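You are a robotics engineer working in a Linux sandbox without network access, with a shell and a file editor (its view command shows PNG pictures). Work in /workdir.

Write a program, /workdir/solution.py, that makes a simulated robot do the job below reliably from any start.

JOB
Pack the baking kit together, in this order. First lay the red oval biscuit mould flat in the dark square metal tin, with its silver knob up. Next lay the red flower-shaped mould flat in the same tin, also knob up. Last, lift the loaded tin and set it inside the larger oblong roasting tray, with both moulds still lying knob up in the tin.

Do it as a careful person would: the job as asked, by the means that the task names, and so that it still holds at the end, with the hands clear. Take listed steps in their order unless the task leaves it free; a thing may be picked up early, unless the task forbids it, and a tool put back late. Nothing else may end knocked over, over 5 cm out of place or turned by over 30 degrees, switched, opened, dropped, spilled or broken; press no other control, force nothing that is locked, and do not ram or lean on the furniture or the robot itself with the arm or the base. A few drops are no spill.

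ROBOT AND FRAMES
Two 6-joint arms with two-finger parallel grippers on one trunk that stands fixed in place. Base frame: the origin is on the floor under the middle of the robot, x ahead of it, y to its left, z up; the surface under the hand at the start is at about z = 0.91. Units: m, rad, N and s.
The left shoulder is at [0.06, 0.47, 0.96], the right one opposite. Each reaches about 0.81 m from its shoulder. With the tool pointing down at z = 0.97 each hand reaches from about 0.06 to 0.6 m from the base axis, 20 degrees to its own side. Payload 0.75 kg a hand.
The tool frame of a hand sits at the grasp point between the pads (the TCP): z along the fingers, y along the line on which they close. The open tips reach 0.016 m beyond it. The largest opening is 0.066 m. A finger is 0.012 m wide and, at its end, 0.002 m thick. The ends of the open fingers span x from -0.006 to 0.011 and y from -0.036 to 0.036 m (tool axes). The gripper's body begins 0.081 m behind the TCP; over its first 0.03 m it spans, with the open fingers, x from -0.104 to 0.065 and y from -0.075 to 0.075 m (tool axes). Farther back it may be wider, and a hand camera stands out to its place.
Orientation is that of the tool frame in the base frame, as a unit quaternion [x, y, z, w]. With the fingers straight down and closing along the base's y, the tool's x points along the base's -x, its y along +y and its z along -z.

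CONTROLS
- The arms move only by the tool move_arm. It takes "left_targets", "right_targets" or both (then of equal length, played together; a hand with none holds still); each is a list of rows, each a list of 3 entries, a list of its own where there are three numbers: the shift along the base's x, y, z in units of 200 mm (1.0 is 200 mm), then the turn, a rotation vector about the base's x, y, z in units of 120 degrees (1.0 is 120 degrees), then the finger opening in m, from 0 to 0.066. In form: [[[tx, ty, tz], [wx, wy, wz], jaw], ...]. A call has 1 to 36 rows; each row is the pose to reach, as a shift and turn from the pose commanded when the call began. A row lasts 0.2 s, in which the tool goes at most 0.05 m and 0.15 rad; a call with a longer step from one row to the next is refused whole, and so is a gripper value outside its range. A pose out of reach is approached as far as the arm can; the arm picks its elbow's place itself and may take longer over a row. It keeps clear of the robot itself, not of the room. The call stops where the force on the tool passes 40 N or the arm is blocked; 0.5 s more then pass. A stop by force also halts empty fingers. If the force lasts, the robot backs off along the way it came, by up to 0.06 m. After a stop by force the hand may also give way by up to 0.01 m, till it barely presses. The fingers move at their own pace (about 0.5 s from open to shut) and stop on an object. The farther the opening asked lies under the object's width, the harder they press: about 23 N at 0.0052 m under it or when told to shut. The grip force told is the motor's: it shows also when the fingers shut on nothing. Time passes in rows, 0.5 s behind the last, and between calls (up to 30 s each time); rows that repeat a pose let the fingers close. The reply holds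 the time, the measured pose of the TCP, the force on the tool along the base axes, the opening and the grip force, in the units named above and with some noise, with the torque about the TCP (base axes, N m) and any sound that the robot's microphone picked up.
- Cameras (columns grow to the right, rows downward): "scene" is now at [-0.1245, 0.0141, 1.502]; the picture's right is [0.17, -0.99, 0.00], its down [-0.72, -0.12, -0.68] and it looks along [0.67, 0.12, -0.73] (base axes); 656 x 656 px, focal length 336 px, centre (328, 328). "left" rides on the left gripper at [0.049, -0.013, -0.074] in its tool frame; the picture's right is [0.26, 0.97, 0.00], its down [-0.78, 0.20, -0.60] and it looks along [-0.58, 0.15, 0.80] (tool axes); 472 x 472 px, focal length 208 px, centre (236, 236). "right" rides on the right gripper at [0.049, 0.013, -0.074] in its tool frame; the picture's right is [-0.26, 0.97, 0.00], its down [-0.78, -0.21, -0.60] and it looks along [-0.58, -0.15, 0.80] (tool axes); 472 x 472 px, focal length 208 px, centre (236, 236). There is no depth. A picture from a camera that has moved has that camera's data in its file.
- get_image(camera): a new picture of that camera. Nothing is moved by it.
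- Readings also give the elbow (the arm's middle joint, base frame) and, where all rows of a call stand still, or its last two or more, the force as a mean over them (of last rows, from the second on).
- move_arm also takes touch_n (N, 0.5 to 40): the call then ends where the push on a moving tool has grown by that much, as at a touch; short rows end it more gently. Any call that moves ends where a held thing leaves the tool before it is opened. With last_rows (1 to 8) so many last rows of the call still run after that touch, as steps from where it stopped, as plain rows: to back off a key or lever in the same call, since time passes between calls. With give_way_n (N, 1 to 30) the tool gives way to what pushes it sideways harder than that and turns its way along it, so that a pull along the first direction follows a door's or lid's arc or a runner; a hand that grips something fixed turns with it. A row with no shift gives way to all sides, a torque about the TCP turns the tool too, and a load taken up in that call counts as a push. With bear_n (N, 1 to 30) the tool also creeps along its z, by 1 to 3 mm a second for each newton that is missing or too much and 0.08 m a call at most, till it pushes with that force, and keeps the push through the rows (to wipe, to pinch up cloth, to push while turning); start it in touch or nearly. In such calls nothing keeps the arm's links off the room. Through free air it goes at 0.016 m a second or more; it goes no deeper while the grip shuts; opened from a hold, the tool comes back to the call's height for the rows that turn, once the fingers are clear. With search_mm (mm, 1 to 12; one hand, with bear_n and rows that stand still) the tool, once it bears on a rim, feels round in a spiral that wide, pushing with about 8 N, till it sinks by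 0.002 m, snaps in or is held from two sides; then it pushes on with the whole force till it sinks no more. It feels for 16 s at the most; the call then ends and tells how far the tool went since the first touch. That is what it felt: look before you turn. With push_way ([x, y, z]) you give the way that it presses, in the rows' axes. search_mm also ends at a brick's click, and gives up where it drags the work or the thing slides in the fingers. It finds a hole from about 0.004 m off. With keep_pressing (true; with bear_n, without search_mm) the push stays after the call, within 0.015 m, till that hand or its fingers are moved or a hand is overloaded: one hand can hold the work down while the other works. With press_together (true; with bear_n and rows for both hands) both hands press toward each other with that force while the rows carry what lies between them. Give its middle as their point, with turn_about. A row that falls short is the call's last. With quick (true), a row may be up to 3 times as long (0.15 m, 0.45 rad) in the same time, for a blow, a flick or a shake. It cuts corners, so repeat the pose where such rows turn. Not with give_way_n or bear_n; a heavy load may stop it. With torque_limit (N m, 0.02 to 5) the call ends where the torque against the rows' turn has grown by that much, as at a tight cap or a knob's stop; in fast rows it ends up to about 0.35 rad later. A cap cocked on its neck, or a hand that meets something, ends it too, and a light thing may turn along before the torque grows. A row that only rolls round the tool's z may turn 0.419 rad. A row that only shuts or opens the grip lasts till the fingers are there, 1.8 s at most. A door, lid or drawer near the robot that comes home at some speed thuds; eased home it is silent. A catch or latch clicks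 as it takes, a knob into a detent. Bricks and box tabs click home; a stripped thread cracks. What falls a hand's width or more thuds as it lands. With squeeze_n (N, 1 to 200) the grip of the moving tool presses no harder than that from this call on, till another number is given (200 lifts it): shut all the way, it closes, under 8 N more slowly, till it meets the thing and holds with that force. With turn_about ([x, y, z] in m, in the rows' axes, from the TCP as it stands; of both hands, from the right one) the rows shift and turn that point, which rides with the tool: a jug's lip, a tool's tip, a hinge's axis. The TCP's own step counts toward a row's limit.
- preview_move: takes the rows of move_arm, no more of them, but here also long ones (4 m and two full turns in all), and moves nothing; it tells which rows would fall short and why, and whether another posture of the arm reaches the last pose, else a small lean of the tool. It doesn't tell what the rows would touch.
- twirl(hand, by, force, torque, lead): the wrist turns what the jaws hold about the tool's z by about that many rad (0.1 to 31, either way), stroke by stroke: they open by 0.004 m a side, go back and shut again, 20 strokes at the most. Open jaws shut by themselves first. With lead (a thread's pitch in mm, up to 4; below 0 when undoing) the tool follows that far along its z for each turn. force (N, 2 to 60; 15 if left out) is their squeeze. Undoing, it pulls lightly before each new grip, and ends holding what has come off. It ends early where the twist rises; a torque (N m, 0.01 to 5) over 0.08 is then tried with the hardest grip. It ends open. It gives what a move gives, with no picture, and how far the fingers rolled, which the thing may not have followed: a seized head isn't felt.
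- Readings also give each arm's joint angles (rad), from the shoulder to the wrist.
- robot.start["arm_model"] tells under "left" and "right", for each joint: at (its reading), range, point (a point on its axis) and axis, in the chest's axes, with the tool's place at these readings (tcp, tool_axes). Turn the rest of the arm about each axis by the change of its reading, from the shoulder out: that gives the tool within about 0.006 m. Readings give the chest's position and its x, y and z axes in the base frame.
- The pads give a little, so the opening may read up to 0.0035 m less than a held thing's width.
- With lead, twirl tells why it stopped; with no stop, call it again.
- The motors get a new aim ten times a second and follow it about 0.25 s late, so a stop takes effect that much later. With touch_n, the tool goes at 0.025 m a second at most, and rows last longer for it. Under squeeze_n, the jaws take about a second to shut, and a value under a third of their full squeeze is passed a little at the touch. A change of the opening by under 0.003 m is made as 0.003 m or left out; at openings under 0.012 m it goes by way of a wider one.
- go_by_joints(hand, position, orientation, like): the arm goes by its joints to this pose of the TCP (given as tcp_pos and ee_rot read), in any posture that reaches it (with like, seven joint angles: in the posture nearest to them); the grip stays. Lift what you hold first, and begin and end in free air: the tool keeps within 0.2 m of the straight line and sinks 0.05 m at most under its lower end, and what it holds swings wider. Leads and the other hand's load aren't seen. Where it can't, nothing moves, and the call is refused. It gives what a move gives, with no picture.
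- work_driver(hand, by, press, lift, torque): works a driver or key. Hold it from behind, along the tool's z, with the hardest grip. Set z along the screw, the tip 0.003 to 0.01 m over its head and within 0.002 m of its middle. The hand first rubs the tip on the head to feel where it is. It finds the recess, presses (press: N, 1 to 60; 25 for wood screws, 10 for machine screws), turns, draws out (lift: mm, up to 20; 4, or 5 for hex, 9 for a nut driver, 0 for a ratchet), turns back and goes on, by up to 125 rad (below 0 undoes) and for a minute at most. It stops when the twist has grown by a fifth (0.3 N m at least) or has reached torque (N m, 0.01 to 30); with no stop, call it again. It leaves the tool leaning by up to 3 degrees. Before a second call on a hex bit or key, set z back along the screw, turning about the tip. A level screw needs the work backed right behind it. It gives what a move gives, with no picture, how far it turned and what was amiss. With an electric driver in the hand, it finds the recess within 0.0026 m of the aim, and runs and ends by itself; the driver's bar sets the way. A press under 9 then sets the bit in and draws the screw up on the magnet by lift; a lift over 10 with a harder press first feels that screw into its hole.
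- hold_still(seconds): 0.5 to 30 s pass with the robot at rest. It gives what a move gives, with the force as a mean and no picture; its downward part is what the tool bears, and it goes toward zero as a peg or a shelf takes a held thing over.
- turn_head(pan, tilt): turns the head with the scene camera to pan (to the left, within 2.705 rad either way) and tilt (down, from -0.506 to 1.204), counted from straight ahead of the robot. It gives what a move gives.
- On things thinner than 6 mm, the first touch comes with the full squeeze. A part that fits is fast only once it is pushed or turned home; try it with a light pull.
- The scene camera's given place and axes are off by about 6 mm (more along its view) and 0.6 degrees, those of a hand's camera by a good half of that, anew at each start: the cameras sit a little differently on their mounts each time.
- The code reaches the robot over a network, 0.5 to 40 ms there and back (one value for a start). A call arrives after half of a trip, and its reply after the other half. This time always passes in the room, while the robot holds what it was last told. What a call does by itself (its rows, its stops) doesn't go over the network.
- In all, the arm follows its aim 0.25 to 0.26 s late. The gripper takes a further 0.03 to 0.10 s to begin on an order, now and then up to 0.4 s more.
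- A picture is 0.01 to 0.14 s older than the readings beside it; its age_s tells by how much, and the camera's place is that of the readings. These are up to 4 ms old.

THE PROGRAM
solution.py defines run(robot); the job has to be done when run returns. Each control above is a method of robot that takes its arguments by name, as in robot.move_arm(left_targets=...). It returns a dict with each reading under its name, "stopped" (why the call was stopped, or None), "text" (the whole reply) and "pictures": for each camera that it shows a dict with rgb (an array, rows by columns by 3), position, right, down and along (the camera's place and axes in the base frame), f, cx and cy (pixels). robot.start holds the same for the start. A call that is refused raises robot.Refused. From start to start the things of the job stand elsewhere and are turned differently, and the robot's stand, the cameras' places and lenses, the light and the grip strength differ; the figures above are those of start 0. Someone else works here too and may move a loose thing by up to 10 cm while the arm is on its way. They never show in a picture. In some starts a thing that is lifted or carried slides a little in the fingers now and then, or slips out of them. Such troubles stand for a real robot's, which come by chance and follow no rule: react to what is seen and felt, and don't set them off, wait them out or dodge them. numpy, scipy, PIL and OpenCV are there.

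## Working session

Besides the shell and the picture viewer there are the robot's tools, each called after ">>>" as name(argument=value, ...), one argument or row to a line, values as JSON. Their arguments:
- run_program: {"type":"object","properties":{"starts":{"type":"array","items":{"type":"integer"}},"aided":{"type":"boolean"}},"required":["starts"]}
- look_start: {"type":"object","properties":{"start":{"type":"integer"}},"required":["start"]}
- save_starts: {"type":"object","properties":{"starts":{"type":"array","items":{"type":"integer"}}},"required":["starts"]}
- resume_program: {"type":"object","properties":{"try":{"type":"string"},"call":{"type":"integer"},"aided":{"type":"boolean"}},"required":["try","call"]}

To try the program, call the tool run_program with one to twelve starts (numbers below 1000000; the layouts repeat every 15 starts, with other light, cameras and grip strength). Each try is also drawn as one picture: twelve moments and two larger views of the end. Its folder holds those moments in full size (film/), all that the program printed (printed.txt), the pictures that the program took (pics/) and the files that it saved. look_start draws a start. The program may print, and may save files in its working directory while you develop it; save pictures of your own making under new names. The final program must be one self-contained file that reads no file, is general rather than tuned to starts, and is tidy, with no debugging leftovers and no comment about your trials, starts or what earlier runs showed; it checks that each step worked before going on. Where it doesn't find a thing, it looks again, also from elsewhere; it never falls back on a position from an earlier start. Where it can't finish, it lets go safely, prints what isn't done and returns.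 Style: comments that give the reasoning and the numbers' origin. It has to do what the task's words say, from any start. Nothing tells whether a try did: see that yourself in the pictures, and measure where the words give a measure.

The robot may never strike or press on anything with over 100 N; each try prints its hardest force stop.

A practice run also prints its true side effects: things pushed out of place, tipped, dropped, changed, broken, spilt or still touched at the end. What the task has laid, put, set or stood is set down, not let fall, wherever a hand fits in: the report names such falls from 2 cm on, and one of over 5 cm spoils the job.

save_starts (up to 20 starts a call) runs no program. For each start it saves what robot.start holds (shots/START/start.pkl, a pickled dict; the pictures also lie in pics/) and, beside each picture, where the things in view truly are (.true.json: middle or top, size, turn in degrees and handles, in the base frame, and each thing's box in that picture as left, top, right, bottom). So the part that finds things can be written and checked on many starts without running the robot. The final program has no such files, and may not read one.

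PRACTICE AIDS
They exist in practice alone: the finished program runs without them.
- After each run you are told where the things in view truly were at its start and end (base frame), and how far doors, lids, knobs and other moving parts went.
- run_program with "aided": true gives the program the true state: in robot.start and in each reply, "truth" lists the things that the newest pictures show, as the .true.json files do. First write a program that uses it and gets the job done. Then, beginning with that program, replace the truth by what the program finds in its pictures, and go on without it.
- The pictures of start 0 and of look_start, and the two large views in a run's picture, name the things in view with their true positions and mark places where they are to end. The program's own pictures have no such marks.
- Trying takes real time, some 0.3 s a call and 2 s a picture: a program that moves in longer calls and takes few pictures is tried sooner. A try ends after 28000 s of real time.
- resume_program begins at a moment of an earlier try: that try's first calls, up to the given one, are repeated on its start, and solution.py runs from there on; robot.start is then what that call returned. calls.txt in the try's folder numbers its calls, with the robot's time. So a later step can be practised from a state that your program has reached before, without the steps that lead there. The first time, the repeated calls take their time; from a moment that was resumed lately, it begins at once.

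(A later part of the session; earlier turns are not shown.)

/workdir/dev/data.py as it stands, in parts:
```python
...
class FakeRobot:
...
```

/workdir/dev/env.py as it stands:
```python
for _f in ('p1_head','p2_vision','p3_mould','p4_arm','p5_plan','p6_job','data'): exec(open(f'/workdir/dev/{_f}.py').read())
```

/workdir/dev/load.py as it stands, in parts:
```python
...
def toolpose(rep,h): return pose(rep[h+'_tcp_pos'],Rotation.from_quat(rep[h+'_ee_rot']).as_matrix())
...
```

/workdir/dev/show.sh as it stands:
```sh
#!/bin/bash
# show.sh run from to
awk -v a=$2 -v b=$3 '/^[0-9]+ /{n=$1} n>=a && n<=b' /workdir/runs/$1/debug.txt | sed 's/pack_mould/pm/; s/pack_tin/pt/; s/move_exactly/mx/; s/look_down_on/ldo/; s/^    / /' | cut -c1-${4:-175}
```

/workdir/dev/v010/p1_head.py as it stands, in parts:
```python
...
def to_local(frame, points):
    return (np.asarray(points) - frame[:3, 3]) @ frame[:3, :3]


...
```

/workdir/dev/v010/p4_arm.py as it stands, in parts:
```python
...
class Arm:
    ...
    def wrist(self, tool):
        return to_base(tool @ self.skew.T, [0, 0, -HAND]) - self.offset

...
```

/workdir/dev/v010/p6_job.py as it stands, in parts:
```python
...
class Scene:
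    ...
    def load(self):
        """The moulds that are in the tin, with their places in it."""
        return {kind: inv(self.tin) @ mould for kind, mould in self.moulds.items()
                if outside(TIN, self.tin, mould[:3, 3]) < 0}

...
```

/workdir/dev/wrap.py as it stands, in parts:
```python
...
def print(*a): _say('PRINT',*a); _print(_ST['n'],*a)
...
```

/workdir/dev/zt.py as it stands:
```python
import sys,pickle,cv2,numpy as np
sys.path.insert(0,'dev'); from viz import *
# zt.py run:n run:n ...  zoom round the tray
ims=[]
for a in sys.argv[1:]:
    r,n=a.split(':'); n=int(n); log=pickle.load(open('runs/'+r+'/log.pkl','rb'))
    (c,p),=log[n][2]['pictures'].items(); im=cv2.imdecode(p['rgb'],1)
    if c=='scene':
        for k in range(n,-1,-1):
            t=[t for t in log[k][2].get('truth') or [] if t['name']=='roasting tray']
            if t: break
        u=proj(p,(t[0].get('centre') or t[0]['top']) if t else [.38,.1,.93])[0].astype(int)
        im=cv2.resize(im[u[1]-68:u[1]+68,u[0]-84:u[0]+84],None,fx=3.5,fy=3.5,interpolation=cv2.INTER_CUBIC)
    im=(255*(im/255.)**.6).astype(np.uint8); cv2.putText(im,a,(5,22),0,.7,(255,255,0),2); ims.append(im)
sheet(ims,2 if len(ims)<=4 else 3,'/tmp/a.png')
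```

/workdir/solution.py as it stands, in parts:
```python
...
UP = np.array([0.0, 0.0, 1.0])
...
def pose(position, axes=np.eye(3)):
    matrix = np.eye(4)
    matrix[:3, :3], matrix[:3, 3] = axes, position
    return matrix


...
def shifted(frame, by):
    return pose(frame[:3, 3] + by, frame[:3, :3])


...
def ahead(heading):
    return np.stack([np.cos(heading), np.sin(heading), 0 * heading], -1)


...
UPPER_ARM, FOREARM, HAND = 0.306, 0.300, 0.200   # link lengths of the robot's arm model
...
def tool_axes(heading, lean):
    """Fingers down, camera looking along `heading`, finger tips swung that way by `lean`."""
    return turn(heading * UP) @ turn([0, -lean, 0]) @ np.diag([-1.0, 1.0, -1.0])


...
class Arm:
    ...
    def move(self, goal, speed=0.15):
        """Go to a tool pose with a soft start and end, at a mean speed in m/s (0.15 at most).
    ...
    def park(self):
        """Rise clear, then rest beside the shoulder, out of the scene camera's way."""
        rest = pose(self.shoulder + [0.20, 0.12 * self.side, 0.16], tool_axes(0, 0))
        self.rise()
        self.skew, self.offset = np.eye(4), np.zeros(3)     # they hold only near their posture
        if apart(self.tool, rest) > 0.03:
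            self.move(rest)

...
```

View /tmp/a.png

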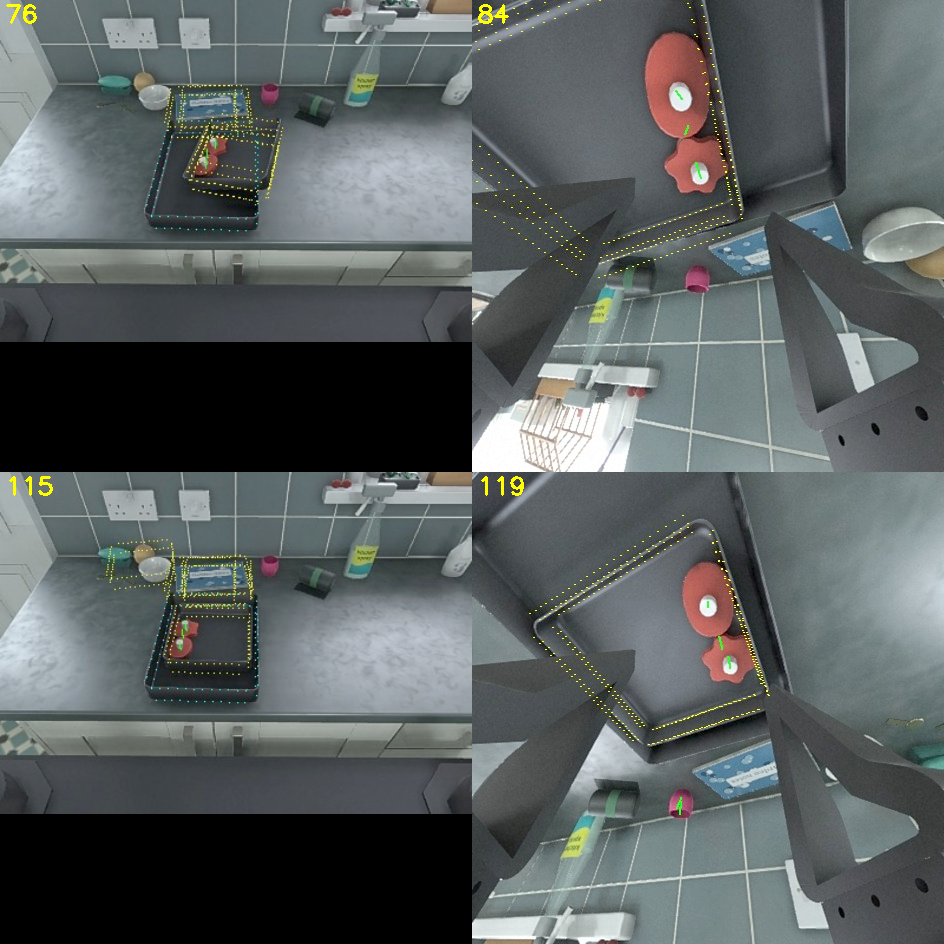

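```bash
cd /workdir; python - <<'E'
import re,glob,numpy as np
for f in sorted(glob.glob('runs/01[012]*/debug.txt')):
    o=[];n=0
    for l in open(f):
        if ' PIC ' in l: cam=l.split()[2]; n=l.split()[0]
        m=re.search(r'fit tray ([-\d.]+).*err \[(-?\d+) (-?\d+) (-?\d+)\] yaw (\S+)',l)
        if m: o.append(f'{n}{cam[0]} {m[1][1:]} {m[2]},{m[3]},{m[4]} {m[5]}')
    print(f.split('/')[1][1:3]+f.split('/')[1][9:],' | '.join(o[:1]+o[3:][-4:]))
E
```

```text
103 4s .81 -12,-14,-3 -2.1 | 90s .79 -9,-15,-2 -2.2 | 96l .81 0,-2,1 1.4
104 4s .64 -3,-8,1 0.2 | 97s .61 -14,-4,-5 0.1 | 103l .76 3,1,-2 -1.8
106 4s .73 -6,-5,-3 -0.3 | 85s .67 -3,-5,-2 -0.4 | 101s .70 -2,-5,-3 -0.5 | 153s .81 -2,-4,-4 -0.6 | 155l .86 -8,-1,-1 1.6
107 4s .84 -6,2,1 -1.9 | 86s .86 -8,-6,4 -0.4 | 97s .93 -8,-6,4 -0.1 | 115s .97 0,-5,-4 -0.3 | 121l .84 -6,6,-5 -1.6
1110 4s .96 -9,-8,-5 -0.1 | 83s .82 -7,-1,-3 -0.4 | 89l .94 3,6,-4 2.2
1111 4s .95 1,-7,-4 0.8 | 107s .92 6,-6,-4 0.8 | 109l .95 7,9,-2 -0.1
1112 4s .97 -8,-6,5 0.4 | 73s .97 -10,-7,2 0.3 | 121s .90 -11,-7,2 0.3 | 123l .88 2,8,-3 2.5
1114 4s .66 -3,5,0 1.3 | 114s .61 -4,6,0 0.8 | 116l .90 1,1,-1 -0.7
115 4s .82 1,10,8 -0.7 | 68s .84 -5,8,3 -0.1 | 95s .84 -5,8,3 -0.1 | 147s .75 -4,9,3 -0.2 | 149l .91 5,-4,0 -0.1
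118 4s .89 5,12,4 0.1 | 71s .93 1,12,0 0.1 | 98s .78 2,12,0 0.1 | 104l .93 6,-8,1 1.5
119 4s .85 -11,-5,-1 -0.3 | 72s .86 -6,-9,-1 -0.0 | 121s .71 -7,-8,-1 -0.2 | 123l .92 -4,-2,-1 -0.8
1210 4s .97 -8,-9,-6 -0.8 | 78s .83 -6,0,-3 -1.0 | 84l .94 3,6,-4 2.3 | 114s .81 -6,0,-3 -1.0 | 116l .94 3,6,-4 2.2
1211 4s .91 1,-7,-3 0.9 | 87s .94 4,-7,-3 1.0 | 112s .96 5,-7,-3 0.9 | 164s .91 5,-7,-4 0.9 | 166l .93 7,8,-3 -0.2
1214 4s .65 -3,5,0 0.8 | 104l .70 1,1,-1 -0.9 | 135s .81 -7,5,2 1.1 | 150s .60 -4,6,0 0.8 | 152l .88 1,0,-1 -0.7
123 4s .80 -13,-13,-3 -2.3 | 83s .72 -11,-19,0 -0.7 | 89l .71 -1,-2,-1 1.1 | 118s .91 -8,-17,-3 -0.7 | 120l .80 0,-3,0 1.4
124 4s .64 -3,-8,1 0.2 | 76s .45 -4,-6,-1 -0.2 | 82l .52 14,0,1 -2.3 | 115s .62 -4,-5,-1 -0.1 | 117l .90 -30,3,-3 -1.9
127 4s .84 -6,2,1 -1.9 | 142s .69 -5,-7,1 -0.5 | 144l .67 -7,6,-7 -1.6 | 157s .71 -6,-7,2 -0.4 | 159l .67 -7,6,-7 -1.6
128 4s .89 5,12,4 0.3 | 40s .94 1,11,2 0.2 | 49s .93 1,11,2 0.2 | 58s .93 1,11,1 0.2 | 67s .92 1,11,1 0.2
```

```bash
cd /workdir; cat > /tmp/q.py <<'E'
exec(open('/workdir/dev/env.py').read())
import pickle,glob
bins=[.54,.56,.57,.58,.585,.59,.595,.6,.62]
print(bins)
for f in sorted(glob.glob('runs/01[01]*/log.pkl')+glob.glob('runs/00[567]*/log.pkl')):
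    L=pickle.load(open(f,'rb')); st=L[0][2]
    for h in('right','left'):
        D=[]
        for n,kw,rep in L[1:]:
            if n=='move_arm' and h+'_targets' in kw:
                rd=dict(st); rd.update(rep); a=Arm(FakeRobot(st),h,rd)
                D.append((np.linalg.norm(a.wrist(a.tool)-a.shoulder),np.linalg.norm(rep[h+'_contact_force'])))
        D=np.array(D); k=np.digitize(D[:,0],bins)
        if D[:,0].max()>.57: print(f.split('/')[1],h[0],*['%2.0f'%D[k==i,1].max() if (k==i).any() else ' -' for i in range(1,len(bins))])
E
python /tmp/q.py
```

```text
[0.54, 0.56, 0.57, 0.58, 0.585, 0.59, 0.595, 0.6, 0.62]
006_start0 r 24 23 23  -  -  -  -  -
006_start0 l 20  7  -  - 27  -  -  -
006_start13 l 10 10 33 39 32  -  -  -
006_start2 l 28 27  6  -  - 34  -  -
007_start13 l 23 27 37 16  -  -  -  -
007_start3 r 31 35 35 38 35  -  -  -
007_start3 l 24 25 27  9 28 31  -  -
007_start4 r 32 31 38  - 37 27  -  -
007_start4 l 19  - 25  -  -  -  -  -
007_start6 l 30 31 28 34 31  -  -  -
010_start3 l  - 24 23  -  -  -  -  -
010_start4 l  -  - 27  -  -  -  -  -
010_start6 l 26 31 25 34  - 32  -  -
010_start7 r 29 28 34  -  -  -  -  -
010_start7 l  -  - 31  -  -  -  -  -
011_start11 l  - 20 26  -  -  -  -  -
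011_start12 l 27 26 28  -  -  -  -  -
011_start5 r 24 33 33  8 26  -  -  -
011_start5 l 14 29 31  -  -  -  -  -
011_start8 l  - 26  9  -  -  -  -  -
011_start9 l 22  - 24  -  -  -  -  -
```

```bash
cd /workdir; python - <<'E'
import re,glob,numpy as np,pickle
rows=[]
for f in sorted(glob.glob('runs/00[67]*/debug.txt')):
    for l in open(f):
        m=re.search(r'F \[\s*(-?\d+)\s+(-?\d+)\s+(-?\d+)\]',l)
        if m: rows.append((np.linalg.norm([int(x) for x in m.groups()]),f.split('/')[1],l.strip().replace('move_exactly','mx')[:150]))
rows.sort(reverse=True)
for r in rows[:12]: print('%.0f'%r[0],r[1],r[2])
L=pickle.load(open('runs/007_start3/log.pkl','rb'))
print(L[166][2]['stopped'])
E
dev/show.sh 007_start3 162 170 150
```

```text
40 006_start13 22 t33 l pack_mould/mx 2 by [0 2 7] [-0.4 -0.5 0.3] at [569 18 980] gap 14.0 F [ 31 -24   5]
39 007_start4 94 t147 r set_tin/carry_tin/mx 3 by [-42 -1 -2] [-1.0 0.3 2.6] at [293 72 987] gap 3.5 F [16 35  4]
38 007_start3 85 t124 r set_tin/carry_tin/mx 2 by [-1 -5 2] [0.4 0.4 -1.9] at [370 66 987] gap 2.7 F [23 30  2]
37 007_start4 82 t130 r set_tin/carry_tin/mx 3 by [36 -2 0] [-1.4 -0.3 -0.6] at [334 70 1014] gap 3.5 F [-17 -30 -14]
37 007_start13 20 t30 l survey/park/rise/mx 2 by [-1 1 9] [-1.0 -0.8 -0.4] at [572 18 1009] gap 43.9 F [ 27 -24   6]
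35 007_start3 123 t171 r set_tin/carry_tin/mx 2 by [-7 0 -13] [-1.2 1.0 0.6] at [299 54 971] gap 2.7 F [  2 -20  29]
35 007_start3 83 t119 r set_tin/carry_tin/mx 4 by [2 1 57] [-1.4 6.0 0.0] at [370 69 1009] gap 2.7 F [-21 -26 -11]
35 007_start3 96 t136 r set_tin/carry_tin/mx 2 by [-2 0 -5] [-0.3 0.1 0.1] at [369 62 1010] gap 2.7 F [22 27  2]
35 007_start3 95 t135 r set_tin/carry_tin/mx 2 by [-2 -1 16] [1.2 -1.1 0.2] at [371 63 1016] gap 2.7 F [23 26  3]
35 007_start6 84 t131 l set_tin/hand_over/grip_tin/mx 2 by [0 2 7] [-0.6 -0.5 0.0] at [214 -19 1066] gap 30.0 F [ 10 -31  12]
34 006_start2 81 t112 l pack_tin/grip_tin/look_down_on/hover 15 by [-18 -262 19] [-0.3 0.3 -74.7] at [222 69 1163] gap 66.0 F [ -9  25 -22]
34 006_start13 24 t35 l pack_mould/mx 2 by [1 0 5] [-0.5 -0.6 0.1] at [569 19 990] gap 14.0 F [ 27 -21   4]
stopped in row 1 (right hand): the force on the tool passed its limit at 40 N (the readings are from after the stop); the commanded pose is now the measured one
162 t246 r set_tin/grip_tin/grip/mx 2 by [-1 1 -2] [-0.3 0.4 0.2] at [272 -198 937] gap 30.0 F [ -7 -13  12] 
163 t246 r set_tin/grip_tin/grip/mx 2 by [-1 1 -2] [-0.3 0.5 0.3] at [273 -197 937] gap 30.0 F [ -9 -14  16] 
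164 t247 r set_tin/grip_tin/grip/mx 2 by [-1 0 -2] [-0.4 0.4 0.2] at [273 -196 937] gap 30.0 F [-11 -14  15] 
165 t248 r set_tin/grip_tin/grip/mx 2 by [-2 -2 -2] [-0.3 0.4 -0.3] at [273 -196 936] gap 30.0 F [ -7 -10  16] 
166 t249 r set_tin/grip_tin/grip/set_jaw 4 by [0 0 0] [0.0 0.0 0.0] at [272 -194 939] gap 4.3 F [-2 -3  2] stopped in row 1 (right hand): the force on
PRINT Setback: the right arm stopped: stopped in row 1 (right hand): the force on the tool passed its limit at 40 N (the readings are from after the s
167 t250 r let_go/set_down/mx 2 by [-1 -3 8] [-0.4 -0.4 0.5] at [271 -196 939] gap 3.0 F [ 1  3 -9] 
168 t251 r let_go/set_down/mx 2 by [1 -1 7] [0.0 -1.0 0.4] at [272 -200 940] gap 3.0 F [  2   1 -14] 
169 t252 r let_go/set_down/mx 2 by [0 3 6] [1.2 -0.4 -0.3] at [271 -198 946] gap 3.0 F [  5   4 -10] 
170 t253 r let_go/set_down 4 by [1 0 -20] [0.0 -0.4 0.1] at [274 -195 942] gap 3.0 F [ 2 -1  7] 
```

```bash
cd /workdir; cat dev/p[1-4]_*.py > solution.py; cat >> solution.py <<'E'

def run(robot):
    rd=dict(robot.start); arms=[Arm(robot,n,rd) for n in('right','left')]
    for a in arms: a.park()
    for a in arms:
        b=-a.side*.75
        for L in (.57,.58,.59,.595,.6):
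            ax=tool_axes(b,.55); w=a.shoulder+np.sqrt(L*L-.24**2)*ahead(np.array(b))+.24*UP
            t=pose(w+ax[:,2]*HAND,ax); o=[]
            for d,sp in ((0*UP,.15),(0*UP,.05),(0*UP,.05),(-.03*UP,.05),(-.03*UP,.05),(0*UP,.08),(0*UP,.08),(-.03*ahead(np.array(b)),.05),(0*UP,.05),(0*UP,.05),(-.2*ahead(np.array(b)),.15)):
                try: a.move(shifted(t,d),sp); o.append('%.0f'%np.linalg.norm(rd[a.name+'_contact_force']))
                except Setback as e: o.append('STOP(%s F%.0f off %s L%.3f)'%(str(e)[22:40]+str(e)[130:260],np.linalg.norm(rd[a.name+'_contact_force']),np.round(1e3*(a.tool-t)[:3,3]),np.linalg.norm(a.wrist(a.tool)-a.shoulder)))
            print(a.name,L,*o)
        a.park()
E
```

```text
(no output)
```

>>> run_program(
  starts=[13,19,22,25],
  aided=true,
)

```text
start 13: the program ran to its end; ended at 158 s after 114 calls; force stops 0; side effects: none; picture: runs/013_start13/film.png
truly, at the start (base frame, m): oval biscuit mould middle [0.572, 0.017, 0.925], turned -109.0 degrees; brownie tray top [0.43, -0.159, 0.914], turned -172.0 degrees; flower biscuit mould middle [0.592, -0.252, 0.925], turned -102.0 degrees; brownie tray middle [0.43, -0.159, 0.93], turned -172.0 degrees; roasting tray top [0.33, 0.169, 0.914], turned 91.0 degrees; roasting tray middle [0.33, 0.169, 0.935], turned 91.0 degrees; bin liner roll middle [0.676, -0.129, 0.938], turned -122.0 degrees; spray trigger middle [0.74, -0.23, 1.123], turned to -0.0 degrees (shut 0.0, open 22.0)
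truly, at the end (base frame, m): oval biscuit mould middle [0.572, 0.017, 0.925], turned -109.0 degrees; brownie tray top [0.43, -0.159, 0.914], turned -172.0 degrees; flower biscuit mould middle [0.592, -0.252, 0.925], turned -102.0 degrees; brownie tray middle [0.43, -0.159, 0.93], turned -172.0 degrees; roasting tray top [0.33, 0.169, 0.914], turned 91.0 degrees; window top drawer middle [0.452, -0.539, 0.768], slid to 0.0 (shut 0.0, open 0.42)
truly, parts that move: spray trigger turns from 0 (shut) to 22 (open) degrees: -0 at the start, -0 to -0 on the way, -0 at the end; window top drawer slides from 0 (shut) to 420 (open) mm: 0 at the start, 0 to 0 on the way, 0 at the end; extractor wall switch turns from -9 (shut) to 9 (open) degrees: -9 at the start, -9 to -9 on the way, -9 at the end
right 0.57 25 25 7 19 7 10 30 24 25 25 15
right 0.58 25 27 28 16 27 7 10 26 26 27 16
right 0.59 3 28 17 31 16 24 4 29 29 14 15
right 0.595 29 29 14 35 23 28 12 29 30 17 15
right 0.6 27 28 5 7 23 23 29 30 28 29 15
left 0.57 26 30 3 12 17 20 2 28 29 24 16
left 0.58 31 33 32 15 22 27 22 30 32 24 18
left 0.59 34 37 3 26 37 15 35 31 34 29 18
left 0.595 34 36 37 31 8 21 30 32 36 32 18
left 0.6 35 25 34 34 19 26 4 34 33 33 17

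start 19: the program ran to its end; ended at 154 s after 114 calls; force stops 0; side effects: none; picture: runs/013_start19/film.png
truly, at the start (base frame, m): oval biscuit mould middle [0.537, -0.173, 0.925], turned -98.0 degrees; brownie tray top [0.382, -0.37, 0.914], turned 100.0 degrees; flower biscuit mould middle [0.556, -0.373, 0.925], turned -103.0 degrees; brownie tray middle [0.382, -0.37, 0.93], turned 100.0 degrees; roasting tray top [0.425, 0.07, 0.914], turned 178.0 degrees
truly, at the end (base frame, m): oval biscuit mould middle [0.537, -0.173, 0.925], turned -98.0 degrees; brownie tray top [0.382, -0.37, 0.914], turned 100.0 degrees; flower biscuit mould middle [0.556, -0.373, 0.925], turned -103.0 degrees; brownie tray middle [0.382, -0.37, 0.93], turned 100.0 degrees; roasting tray top [0.425, 0.07, 0.914], turned 178.0 degrees; window top drawer middle [0.452, -0.639, 0.768], slid to 0.0 (shut 0.0, open 0.42)
truly, parts that move: window top drawer slides from 0 (shut) to 420 (open) mm: 0 at the start, 0 to 0 on the way, 0 at the end; extractor wall switch turns from -9 (shut) to 9 (open) degrees: -9 at the start, -9 to -9 on the way, -9 at the end; spray trigger turns from 0 (shut) to 22 (open) degrees: -0 at the start, -0 to -0 on the way, -0 at the end; back door socket right switch turns from -9 (shut) to 9 (open) degrees: -9 at the start, -9 to -9 on the way, -9 at the end; back door socket left switch turns from -9 (shut) to 9 (open) degrees: -9 at the start, -9 to -9 on the way, -9 at the end
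right 0.57 30 28 26 15 17 16 19 29 28 30 16
right 0.58 29 32 3 18 2 16 18 30 31 33 18
right 0.59 32 35 26 25 11 19 27 32 34 30 18
right 0.595 35 36 20 21 7 19 1 34 34 30 17
right 0.6 34 34 32 39 13 15 11 34 35 13 19
left 0.57 26 25 15 22 13 12 6 26 27 27 16
left 0.58 28 30 10 16 22 15 16 27 29 21 16
left 0.59 30 33 33 26 17 21 21 30 32 9 16
left 0.595 32 35 5 33 8 14 28 30 33 16 16
left 0.6 18 33 32 37 37 29 16 32 33 8 16

start 22: the program ran to its end; ended at 155 s after 114 calls; force stops 0; side effects: none; picture: runs/013_start22/film.png
truly, at the start (base frame, m): oval biscuit mould middle [0.541, -0.158, 0.925], turned -63.0 degrees; brownie tray top [0.342, -0.264, 0.914], turned -176.0 degrees; flower biscuit mould middle [0.523, -0.327, 0.925], turned -26.0 degrees; brownie tray middle [0.342, -0.264, 0.93], turned -176.0 degrees; roasting tray top [0.441, 0.063, 0.914], turned 19.0 degrees
truly, at the end (base frame, m): oval biscuit mould middle [0.541, -0.158, 0.925], turned -63.0 degrees; brownie tray top [0.342, -0.264, 0.914], turned -176.0 degrees; flower biscuit mould middle [0.523, -0.327, 0.925], turned -26.0 degrees; brownie tray middle [0.342, -0.264, 0.93], turned -176.0 degrees; roasting tray top [0.441, 0.063, 0.914], turned 19.0 degrees; window top drawer middle [0.452, -0.639, 0.768], slid to 0.0 (shut 0.0, open 0.42)
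truly, parts that move: window top drawer slides from 0 (shut) to 420 (open) mm: 0 at the start, 0 to 0 on the way, 0 at the end; extractor wall switch turns from -9 (shut) to 9 (open) degrees: -9 at the start, -9 to -9 on the way, -9 at the end; spray trigger turns from 0 (shut) to 22 (open) degrees: -0 at the start, -0 to -0 on the way, -0 at the end; back door socket right switch turns from -9 (shut) to 9 (open) degrees: -9 at the start, -9 to -9 on the way, -9 at the end; back door socket left switch turns from -9 (shut) to 9 (open) degrees: -9 at the start, -9 to -9 on the way, -9 at the end
right 0.57 25 28 16 22 29 10 17 27 29 28 17
right 0.58 29 30 33 18 20 17 19 29 30 28 16
right 0.59 32 34 34 19 32 12 7 32 33 34 16
right 0.595 33 34 32 26 8 25 6 32 34 35 17
right 0.6 36 30 31 39 9 7 10 15 10 33 17
left 0.57 29 30 3 16 20 20 19 27 29 28 16
left 0.58 31 20 33 19 28 11 12 29 32 28 16
left 0.59 33 36 36 27 8 12 7 31 34 36 18
left 0.595 35 36 33 28 34 17 7 33 34 33 17
left 0.6 36 34 34 37 9 27 12 33 14 11 18

start 25: the program ran to its end; ended at 155 s after 114 calls; force stops 0; side effects: none; picture: runs/013_start25/film.png
truly, at the start (base frame, m): oval biscuit mould middle [0.552, -0.148, 0.925], turned -8.0 degrees; brownie tray top [0.331, -0.254, 0.914], turned 166.0 degrees; flower biscuit mould middle [0.537, -0.317, 0.925], turned 23.0 degrees; brownie tray middle [0.331, -0.254, 0.93], turned 166.0 degrees; roasting tray top [0.367, 0.089, 0.914], turned -84.0 degrees; gate key middle [0.705, 0.386, 0.911], turned -125.0 degrees; shed key middle [0.731, 0.459, 0.911], turned -70.0 degrees; roasting tray middle [0.367, 0.089, 0.935], turned -84.0 degrees; small white bowl middle [0.72, 0.298, 0.933], turned -90.0 degrees; bin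 liner roll middle [0.676, -0.179, 0.938], turned -122.0 degrees; spray trigger middle [0.74, -0.28, 1.123], turned to -0.0 degrees (shut 0.0, open 22.0); kitchen spray bottle middle [0.74, -0.313, 1.044], turned -90.0 degrees; dog brush middle [0.8, 0.44, 0.935], turned -96.0 degrees; back door socket left switch middle [0.831, 0.373, 1.109], turned to -9.0 degrees (shut -9.0, open 9.0); back door socket right switch middle [0.831, 0.355, 1.109], turned to -9.0 degrees (shut -9.0, open 9.0)
truly, at the end (base frame, m): oval biscuit mould middle [0.552, -0.148, 0.925], turned -8.0 degrees; brownie tray top [0.331, -0.254, 0.914], turned 166.0 degrees; flower biscuit mould middle [0.537, -0.317, 0.925], turned 23.0 degrees; brownie tray middle [0.331, -0.254, 0.93], turned 166.0 degrees; roasting tray top [0.367, 0.089, 0.914], turned -84.0 degrees; window top drawer middle [0.452, -0.589, 0.768], slid to 0.0 (shut 0.0, open 0.42)
truly, parts that move: spray trigger turns from 0 (shut) to 22 (open) degrees: -0 at the start, -0 to -0 on the way, -0 at the end; back door socket left switch turns from -9 (shut) to 9 (open) degrees: -9 at the start, -9 to -9 on the way, -9 at the end; back door socket right switch turns from -9 (shut) to 9 (open) degrees: -9 at the start, -9 to -9 on the way, -9 at the end; window top drawer slides from 0 (shut) to 420 (open) mm: 0 at the start, 0 to 0 on the way, 0 at the end; extractor wall switch turns from -9 (shut) to 9 (open) degrees: -9 at the start, -9 to -9 on the way, -9 at the end
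right 0.57 28 30 15 23 19 10 19 27 29 27 16
right 0.58 30 33 32 14 24 14 13 30 29 31 18
right 0.59 32 28 18 31 9 15 22 32 33 33 16
right 0.595 33 34 31 32 33 17 29 32 35 23 17
right 0.6 34 25 17 39 38 29 18 33 28 17 17
left 0.57 27 29 27 13 17 17 16 27 27 28 15
left 0.58 29 30 5 17 13 19 5 27 30 30 16
left 0.59 30 30 29 24 34 28 15 30 33 5 16
left 0.595 32 30 7 33 10 25 11 32 34 33 16
left 0.6 32 31 7 37 10 17 31 33 30 18 16
```

```bash
cd /workdir; python - <<'E'
import re,glob,numpy as np
for f in sorted(glob.glob('runs/01[012]*/debug.txt')):
    o=[]
    for l in open(f):
        m=re.search(r'(\S+)/set_down \d.* at \[\S+ \S+ (\d+)\] gap (\S+) F \[\s*(-?\d+)\s+(-?\d+)\s+(-?\d+)\]',l)
        if m: o.append(f'{m[2]} F{m[6]} g{m[3]} |')
        m=re.search(r'(\S+)/grip/set_jaw \d.* at \[\S+ \S+ (\d+)\] gap (\S+) F \[\s*(-?\d+)\s+(-?\d+)\s+(-?\d+)\]',l)
        if m: o.append(f'({m[2]} {np.linalg.norm([int(x) for x in m.groups()[3:]]):.0f})')
    print(f.split('/')[1][1:3]+f.split('/')[1][9:],*o)
E
dev/show.sh 012_start14 132 147 160 | grep -v 'fit tin 0.[0-3]'
```

```text
103 (951 20) 955 F19 g14.3 | (948 8) 953 F16 g14.3 | (939 9) 946 F16 g2.7 |
104 (940 15) 944 F12 g14.4 | (941 8) 946 F16 g14.4 | (943 9) 941 F6 g3.5 |
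106 (944 8) 949 F17 g14.4 | (944 9) 948 F17 g14.4 | (938 9) (938 9) (938 9) (1016 8) 948 F27 g3.4 |
107 (939 6) 945 F10 g14.4 | (941 8) 945 F17 g14.4 | (939 7) 949 F21 g3.1 |
1110 (940 7) 943 F12 g14.6 | (941 7) 943 F17 g14.6 | (938 10) 941 F11 g3.9 |
1111 (942 11) 947 F12 g14.3 | (942 6) 946 F15 g14.6 | (938 11) (1006 6) 940 F20 g3.4 |
1112 (944 14) 948 F15 g14.3 | (942 7) 946 F16 g14.5 | (938 9) (1011 13) 938 F17 g3.7 |
1114 (942 11) 947 F8 g14.4 | (944 2) 948 F15 g14.4 | (939 10) (1014 18) 942 F11 g3.2 |
115 (943 9) 945 F11 g14.3 | (944 6) 948 F11 g14.3 | (938 12) (1020 14) 951 F25 g4.2 |
118 (945 9) 950 F10 g14.5 | (945 7) 950 F14 g14.5 | (935 11) 944 F20 g2.7 |
119 (943 9) 950 F11 g14.3 | (944 5) 948 F15 g14.6 | (938 6) (938 8) (1004 20) 942 F18 g4.2 |
1210 (939 11) 949 F7 g14.6 | (940 7) 944 F11 g14.6 | (938 10) (933 9) 934 F16 g3.9 |
1211 (944 9) (942 10) 948 F10 g14.6 | (943 7) (950 6) 949 F17 g14.6 | (935 8) (1004 2) 940 F20 g3.4 |
1214 (943 17) 948 F9 g14.4 | (941 5) 946 F13 g14.4 | (937 9) (1013 17) (986 12) 947 F31 g3.2 |
123 (950 16) 953 F16 g14.3 | (950 6) 954 F16 g14.3 | (939 6) (989 5) 943 F12 g2.7 |
124 (940 9) 947 F9 g14.4 | (940 9) 945 F13 g14.4 | (945 6) (967 8) 941 F14 g3.9 |
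127 (940 9) 945 F9 g14.4 | (939 9) 948 F14 g14.2 | (938 9)
128 (945 10)
132 t192 l set_tin/lift_tin/carry_tin/move_tin/mx 4 by [0 0 49] [0.0 0.0 0.0] at [438 236 991] gap 2.5 F [ -6   5 -12] 
133 t193 l set_tin/lift_tin/carry_tin/move_tin/mx 2 by [0 1 16] [-1.0 -1.7 -0.1] at [439 236 999] gap 2.5 F [  0  -1 -13] 
134 t194 l set_tin/lift_tin/carry_tin/move_tin/mx 2 by [0 1 8] [-0.6 -1.2 0.3] at [440 236 1010] gap 2.5 F [12 -9 -3] 
135 PIC scene set_tin/lift_tin/carry_tin/fit_held_tin/overview
 fit tray 0.81 [0.97 0.62 0.99  nan] at [445 159 912] yaw 100 tilt 0.1 moved [5 3 2] [-0.1 -0.0 0.1] err [-7 5 2] yaw 1.1
 fit tin 0.73 [0.78 0.71 0.66 0.41 0.9 ] at [452 146 984] yaw 10 tilt 1.9 moved [0 1 -1] [0.4 -0.8 0.0] err [0 8 3] yaw 1.4
136 t197 l set_tin/carry_tin/move_tin/mx 2 by [-1 -1 -2] [0.2 1.9 -0.3] at [437 236 1017] gap 2.5 F [-11   6 -11] 
137 t198 l set_tin/carry_tin/move_tin/mx 2 by [1 -1 -9] [0.4 1.2 -0.2] at [437 237 1016] gap 2.5 F [-17   9 -10] 
138 t198 l set_tin/carry_tin/move_tin/mx 2 by [1 -2 -8] [0.6 0.6 -0.1] at [439 236 1009] gap 2.9 F [-14   8  -7] 
139 PIC scene set_tin/carry_tin/fit_held_tin/overview
 fit tin 0.57 [-0.1  -0.    0.64  0.36  0.85] at [449 146 982] yaw 10 tilt 1.1 moved [-1 0 -1] [0.1 -1.1 0.2] err [-2 8 7] yaw 1.4
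140 t201 l set_tin/lower_tin/move_tin/mx 4 by [2 0 -54] [0.0 1.1 -0.3] at [442 233 960] gap 2.5 F [ 2 -2  5] 
141 t202 l set_tin/lower_tin/move_tin/mx 2 by [-1 2 -5] [0.2 0.9 0.2] at [442 234 957] gap 2.9 F [-2 -1  3] 
142 PIC scene set_tin/lower_tin/fit_held_tin/overview
 fit tin 0.67 [  nan  0.67  0.99 -0.01  0.94] at [449 142 931] yaw 10 tilt 1.7 moved [-1 -1 -1] [-0.4 -1.3 0.3] err [-4 6 7] yaw 2.0
143 t204 l set_tin/lower_tin/set_down/mx 2 by [-1 1 -8] [0.3 0.2 0.4] at [440 236 949] gap 2.9 F [ 3 -4  6] 
144 t206 l set_tin/lower_tin/set_down 4 by [1 -1 -20] [0.1 -0.0 0.2] at [442 236 947] gap 3.2 F [ 7 -2 31] 
145 t208 l set_tin/lower_tin/set_down/set_jaw 4 by [0 0 0] [0.0 0.0 0.0] at [442 236 947] gap 19.8 F [-5  3 -2] 
146 t210 l set_tin/lower_tin/set_down/rise/mx 5 by [0 0 72] [0.0 0.0 0.0] at [440 237 980] gap 19.8 F [-3  0 -8] 
147 t211 l set_tin/lower_tin/set_down/rise/mx 3 by [2 -1 38] [-1.8 -3.5 -0.3] at [442 235 1015] gap 19.8 F [ -1   0 -10] 
```

```bash
cd /workdir; cat > dev/slide.py <<'E'
exec(open('/workdir/dev/env.py').read())
import pickle,glob,sys
N={'brownie tray':'tin','oval biscuit mould':'oval','flower biscuit mould':'flower'}
for f in sorted(glob.glob(f'runs/{sys.argv[1]}/log.pkl')):
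    L=pickle.load(open(f,'rb')); o=[]
    for h in('right','left'):
        seq=[]
        for i,(n,kw,rep) in enumerate(L):
            if h+'_finger_gap' in rep: rd=rep
            g=rd[h+'_finger_gap']
            if .001<g<.017:
                T={N[t['name']]:np.array(t['centre']) for t in rep.get('truth') or [] if t.get('name') in N and 'centre' in t}
                tp=toolpose(rd,h)
                k='tin' if g<.008 else min((q for q in T if q!='tin'),key=lambda q:np.linalg.norm(T[q]-tp[:3,3]),default=None)
                if k in T and n=='get_image': seq.append((i,k,to_local(tp,T[k])))
            elif seq:
                o.append(f'{seq[0][0]}{h[0]} {seq[0][1][0]} '+' '.join('%d,%d'%tuple(np.round(1e3*s[2][[0,2]])) for s in seq)); seq=[]
    print(f.split('/')[1][1:3]+f.split('/')[1][9:],' | '.join(o))
E
python dev/slide.py '01[01]*'
```

```text
103 28r o 14,23 | 54r f 13,20 | 76r t 3,15 6,15 5,14 4,16
104 26r o 7,14 | 52r f 9,15 | 73r t 13,30 2,22 2,23 2,23 4,23
106 35r o 12,17 | 60r f 12,15 | 96r t 14,14 | 112r t 12,8 16,7 16,6 16,7 17,7 | 139l t -3,17 -2,14 -3,15
107 24r o 7,13 | 50r f 7,14 | 71r t -2,13 -2,13 -2,21 0,20 -1,21 -1,21 1,20 -1,20 0,20 1,20
1110 21r o 4,14 | 47r f 5,13 | 68r t 2,19 0,18 0,18 0,18
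1111 22r o 11,15 | 49r f 9,16 | 70r t 5,17 5,17 5,18 5,19 5,19 5,19 | 93l t 7,10 7,13 6,14
1112 23r o 11,16 | 63r f 8,15 | 84r t 4,21 5,17 4,17 5,18 4,18 | 106l t 9,13 9,14 9,14
1114 24r o 7,15 | 53r f 10,17 | 74r t 1,16 2,16 2,16 2,15 2,15 2,15 2,15 | 101l t 0,21 -1,19 -1,19
115 58r o 8,16 | 84r f 9,17 | 106r t 8,16 7,14 7,14 7,14 7,14 | 129l t 6,32 6,31 6,29 6,29 5,29
118 34r o 8,19 | 61r f 8,20 | 82r t -14,18 -13,18 -5,22 -7,15
119 22r o 10,19 | 48r f 10,17 | 83r t 0,18 0,22 1,23 1,23 0,23 1,23 | 108l t 7,21 9,23 9,23
```

```bash
cd /workdir; dev/show.sh 010_start7 71 106 150 | grep -E 'PIC|fit tin|PRINT| (1|2)[0-9] by|lower' | sed 's/set_tin.//; s/fit_held_tin.overview//' | paste -sd' ' | sed 's/ \([0-9]* \(PIC\|t[0-9]\)\)/\n\1/g'; echo; dev/show.sh 011_start8 80 92 150 | sed 's/set_tin.//; s/fit_held_tin.overview//'
```

```text
71 PIC scene lift_tin/carry_tin/  fit tin 0.98 [1.   0.96 1.    nan 0.99] at [344 -267 988] yaw 3 tilt 4.0 moved [0 -1 6] [-0.4 -4.1 -1.4] err [8 -1 -3] yaw 1.4
74 PIC scene lift_tin/carry_tin/  fit tin 0.96 [0.94 0.95 1.    nan 0.95] at [343 -267 984] yaw 3 tilt 0.8 moved [0 -1 1] [-0.1 -0.6 -0.5] err [5 -1 -1] yaw 0.9
75 t107 r carry_tin/move_tin/mx 20 by [101 300 -1] [-0.4 0.7 15.5] at [344 20 1002] gap 2.6 F [-17 -24 -13] 
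80 PIC scene carry_tin/  fit tin 0.59 [ nan 0.86 0.08  nan  nan] at [435 55 977] yaw 19 tilt 1.0 moved [-3 -3 -2] [-0.6 0.3 0.2] err [4 -7 5] yaw 0.7
81 t114 r lower_tin/move_tin/mx 4 by [3 3 -50] [1.0 -0.4 -0.3] at [342 23 964] gap 2.6 F [17 24  0] 
82 t115 r lower_tin/move_tin/mx 2 by [3 0 -6] [-0.3 0.3 0.1] at [344 22 964] gap 2.6 F [-2  0 -8] 
83 t116 r lower_tin/move_tin/mx 2 by [0 1 -6] [-0.7 0.6 0.0] at [344 22 964] gap 2.6 F [-3 -3 -6] 
84 t116 r lower_tin/move_tin/mx 2 by [0 1 -6] [-0.7 0.5 -0.3] at [344 22 965] gap 2.6 F [-11 -17  -6] 
85 t117 r lower_tin/move_tin/mx 2 by [0 1 -7] [-0.6 0.3 -0.0] at [345 22 960] gap 2.6 F [ -9 -14  -4] 
86 PIC scene lower_tin/  fit tin 0.60 [0.28 0.81 0.34  nan  nan] at [440 54 933] yaw 18 tilt 0.7 moved [2 -3 1] [-0.1 -0.5 -0.1] err [4 -7 7] yaw 0.9
88 PIC scene lift_tin/carry_tin/  fit tin 0.56 [  nan  0.84 -0.07   nan   nan] at [436 56 974] yaw 18 tilt 2.5 moved [-2 -2 -4] [-1.8 1.5 0.1] err [1 -8 2] yaw 0.4
92 PIC scene carry_tin/  fit tin 0.63 [ 0.65  0.88 -0.01   nan  0.97] at [434 56 983] yaw 19 tilt 0.5 moved [-3 -1 -1] [-0.2 -0.4 -0.0] err [-3 -9 1] yaw 0.7
93 t128 r lower_tin/move_tin/mx 4 by [4 1 -55] [0.2 0.5 -0.1] at [349 21 964] gap 2.6 F [15 21  0] 
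94 t129 r lower_tin/move_tin/mx 2 by [2 3 -6] [-0.5 0.4 0.1] at [350 23 968] gap 2.6 F [-11 -15 -10] 
95 t130 r lower_tin/move_tin/mx 2 by [1 2 -10] [-0.9 0.7 0.0] at [350 24 966] gap 2.6 F [-15 -21  -7] 
96 t130 r lower_tin/move_tin/mx 2 by [1 0 -7] [-0.6 0.5 -0.0] at [351 25 959] gap 2.6 F [-16 -21  -7] 
97 PIC scene lower_tin/  fit tin 0.39 [-0.41  0.74  0.06   nan   nan] at [443 57 935] yaw 18 tilt 2.9 moved [5 -1 5] [2.6 -1.6 -0.6] err [0 -9 7] yaw 0.3
99 PIC scene lift_tin/carry_tin/  fit tin 0.62 [  nan  0.91 -0.02   nan  0.98] at [436 57 978] yaw 19 tilt 1.7 moved [-2 -1 1] [-0.6 -1.8 0.2] err [-6 -10 3] yaw 0.8
101 PIC scene carry_tin/  fit tin 0.69 [0.2  0.87 0.32  nan 0.97] at [437 57 986] yaw 19 tilt 0.5 moved [0 -1 0] [-0.0 -0.3 -0.2] err [-7 -10 5] yaw 0.5
102 t138 r lower_tin/move_tin/mx 4 by [0 0 -57] [-0.1 0.5 0.4] at [355 27 963] gap 2.6 F [3 3 4] 
103 t139 r lower_tin/move_tin/mx 2 by [0 -1 -5] [-0.4 0.3 -0.0] at [354 26 956] gap 2.6 F [ -9 -12  -2] 
104 PIC scene lower_tin/  fit tin 0.47 [ 0.26  0.79 -0.19   nan  0.8 ] at [433 69 926] yaw 20 tilt 2.9 moved [-4 12 -1] [2.2 1.7 1.2] err [-13 3 4] yaw 2.1
105 t142 r lower_tin/set_down/mx 2 by [0 1 -4] [-0.1 -0.0 -0.0] at [355 25 956] gap 2.6 F [0 0 5] 
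106 t143 r lower_tin/set_down/mx 2 by [0 1 -4] [-0.1 -0.0 -0.1] at [355 27 953] gap 2.6 F [1 2 6] 

80 t119 r lift_tin/carry_tin/move_tin/mx 5 by [0 0 72] [0.0 0.0 0.0] at [318 -130 985] gap 3.7 F [  1   2 -13] 
81 t120 r lift_tin/carry_tin/move_tin/mx 2 by [2 1 23] [2.3 -1.7 0.1] at [321 -128 1005] gap 3.7 F [  2   0 -11] 
82 PIC scene lift_tin/carry_tin/
 fit tin 0.95 [nan nan  1. nan nan] at [370 -207 986] yaw 22 tilt 3.5 moved [4 -1 6] [-2.5 -2.4 1.2] err [-3 8 9] yaw -2.9
83 t122 r lift_tin/carry_tin/move_tin/mx 2 by [1 -1 2] [2.8 2.2 0.0] at [321 -128 1011] gap 3.7 F [ 5  9 -4] 
84 PIC scene lift_tin/carry_tin/
 fit tin 0.90 [ nan  nan 0.99  nan  nan] at [370 -208 986] yaw 22 tilt 0.5 moved [0 -2 0] [0.1 -0.2 0.2] err [-2 6 10] yaw -2.9
85 t128 r carry_tin/move_tin/mx 16 by [-65 165 -4] [-0.4 0.3 70.0] at [258 34 1016] gap 3.7 F [-10 -20  -9] 
86 t129 r carry_tin/move_tin/mx 2 by [-2 3 -9] [-1.1 -2.4 0.5] at [255 38 1012] gap 3.7 F [-1 -4  0] 
87 PIC scene carry_tin/
 fit tin -0.18 [  nan -0.25   nan   nan   nan] at [370 61 988] yaw 92 tilt 0.9 moved [4 -1 1] [0.4 -0.2 -0.6] err [14 10 18] yaw -2.7
88 t132 r lower_tin/move_tin/mx 4 by [1 -1 -57] [-0.5 -0.1 -0.7] at [256 36 956] gap 3.0 F [ 1 -2  1] 
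89 PIC scene lower_tin/
 fit tin -0.24 [  nan -0.51   nan   nan   nan] at [369 59 933] yaw 92 tilt 1.4 moved [1 -1 2] [0.3 -0.8 -0.1] err [12 11 11] yaw -1.6
90 t134 r lower_tin/set_down/mx 2 by [0 1 -7] [-0.3 0.4 -0.3] at [255 38 949] gap 2.7 F [0 2 4] 
91 t135 r lower_tin/set_down 4 by [1 -1 -21] [-0.2 -0.0 -0.0] at [257 41 944] gap 2.7 F [ 3  7 20] 
92 t137 r lower_tin/set_down/set_jaw 4 by [0 0 0] [0.0 0.0 0.0] at [256 40 940] gap 19.5 F [-2 -1 11] 
```

```bash
cd /workdir; dev/show.sh 010_start7 80 104 150 | grep -E 'PIC|fit tray' | sed 's/set_tin.//; s/fit_held_tin.overview//' | paste -sd' ' | sed 's/ \([0-9]* \(PIC\|t[0-9]\)\)/\n\1/g'; cat > dev/held.py <<'E'
import re,glob,sys,numpy as np
for f in sorted(glob.glob(f'runs/{sys.argv[1]}/debug.txt')):
    o=[];w=''
    for l in open(f):
        if ' PIC ' in l: w=l; n=l.split()[0]
        m=re.search(r'fit tin ([-\d.]+) \[(.*?)\] at \[\S+ \S+ (\d+)\].*tilt (\S+).*err \[(-?\d+) (-?\d+) (-?\d+)\]',l)
        if m and 'fit_held' in w and 'lower' not in w: o.append(f"{n}{'L' if 'lift_tin' in w else 'c'} s{sum(float(x)>.5 for x in m[2].split())} z{int(m[3])-int(m[7])-960} t{m[4]}")
    print(f.split('/')[1][1:3]+f.split('/')[1][9:],' | '.join(o))
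E
python dev/held.py '01[012]*'; python dev/zt.py 010_start7:80 010_start7:86 010_start7:97 011_start8:82 011_start8:87 011_start8:89
```

```text
80 PIC scene carry_tin/
86 PIC scene lower_tin/  fit tray 0.86 [1.   0.98 0.83  nan] at [433 57 914] yaw 19 tilt 0.3 moved [9 5 4] [-0.2 0.2 0.6] err [-8 -6 4] yaw -0.4
88 PIC scene lift_tin/carry_tin/
92 PIC scene carry_tin/
97 PIC scene lower_tin/  fit tray 0.93 [1.   0.98 0.91  nan] at [433 57 914] yaw 19 tilt 0.3 moved [9 5 4] [-0.2 0.2 0.9] err [-8 -6 4] yaw -0.1
99 PIC scene lift_tin/carry_tin/
101 PIC scene carry_tin/
104 PIC scene lower_tin/
103 76L s4 z23 t1.4 | 78c s0 z27 t1.4 | 80c s0 z23 t0.1
104 73L s2 z20 t0.9 | 75c s2 z31 t2.5 | 77c s2 z33 t1.3 | 81c s1 z25 t0.3
106 96L s5 z21 t1.6 | 112L s5 z26 t2.0 | 116c s4 z23 t1.3 | 139L s3 z19 t0.9 | 142c s0 z19 t0.6
107 71L s4 z31 t4.0 | 74L s4 z25 t0.8 | 80c s1 z12 t1.0 | 88L s1 z12 t2.5 | 92c s3 z22 t0.5 | 99L s2 z15 t1.7 | 101c s2 z21 t0.5
1110 68L s4 z18 t0.1 | 70c s1 z23 t1.4 | 72c s1 z20 t1.2
1111 70L s5 z19 t3.3 | 72L s5 z27 t0.7 | 75c s3 z24 t1.1 | 93L s2 z24 t1.5 | 96c s3 z16 t1.7
1112 84L s3 z20 t0.8 | 86c s3 z28 t1.7 | 106L s4 z23 t2.1 | 109c s2 z25 t0.7
1114 74L s5 z23 t1.4 | 77c s4 z23 t0.6 | 101L s4 z23 t1.8 | 103c s3 z23 t1.2
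115 106L s5 z22 t0.8 | 110c s4 z25 t1.7 | 129L s5 z18 t3.7 | 132L s4 z20 t0.8 | 134c s4 z27 t1.6 | 136c s4 z24 t0.4
118 82L s1 z17 t3.5 | 84L s1 z16 t0.5 | 87c s0 z10 t0.9
119 83L s3 z18 t2.9 | 86L s3 z18 t0.8 | 88c s3 z17 t2.0 | 108L s5 z21 t1.7 | 110c s2 z22 t1.8
1210 73L s4 z18 t0.2 | 99L s2 z25 t1.0 | 104c s2 z24 t0.6
1211 123L s5 z17 t3.1 | 125L s5 z25 t0.8 | 129c s3 z22 t0.9 | 150L s4 z20 t2.5 | 153c s2 z15 t1.0
1214 71L s5 z25 t1.5 | 73c s4 z28 t1.9 | 93L s4 z15 t4.3 | 97L s4 z15 t0.3 | 122L s3 z17 t3.7 | 125L s3 z21 t0.7 | 128c s4 z21 t1.0 | 135L s4 z21 t1.9 | 139c s2 z15 t1.1
123 78L s4 z23 t1.3 | 104L s0 z23 t1.8 | 107c s1 z26 t0.2
124 71L s1 z19 t0.7 | 97L s2 z19 t12.1 | 100L s1 z32 t0.2 | 103c s1 z31 t0.5
127 70L s4 z30 t3.9 | 73L s4 z26 t0.9
128 
```

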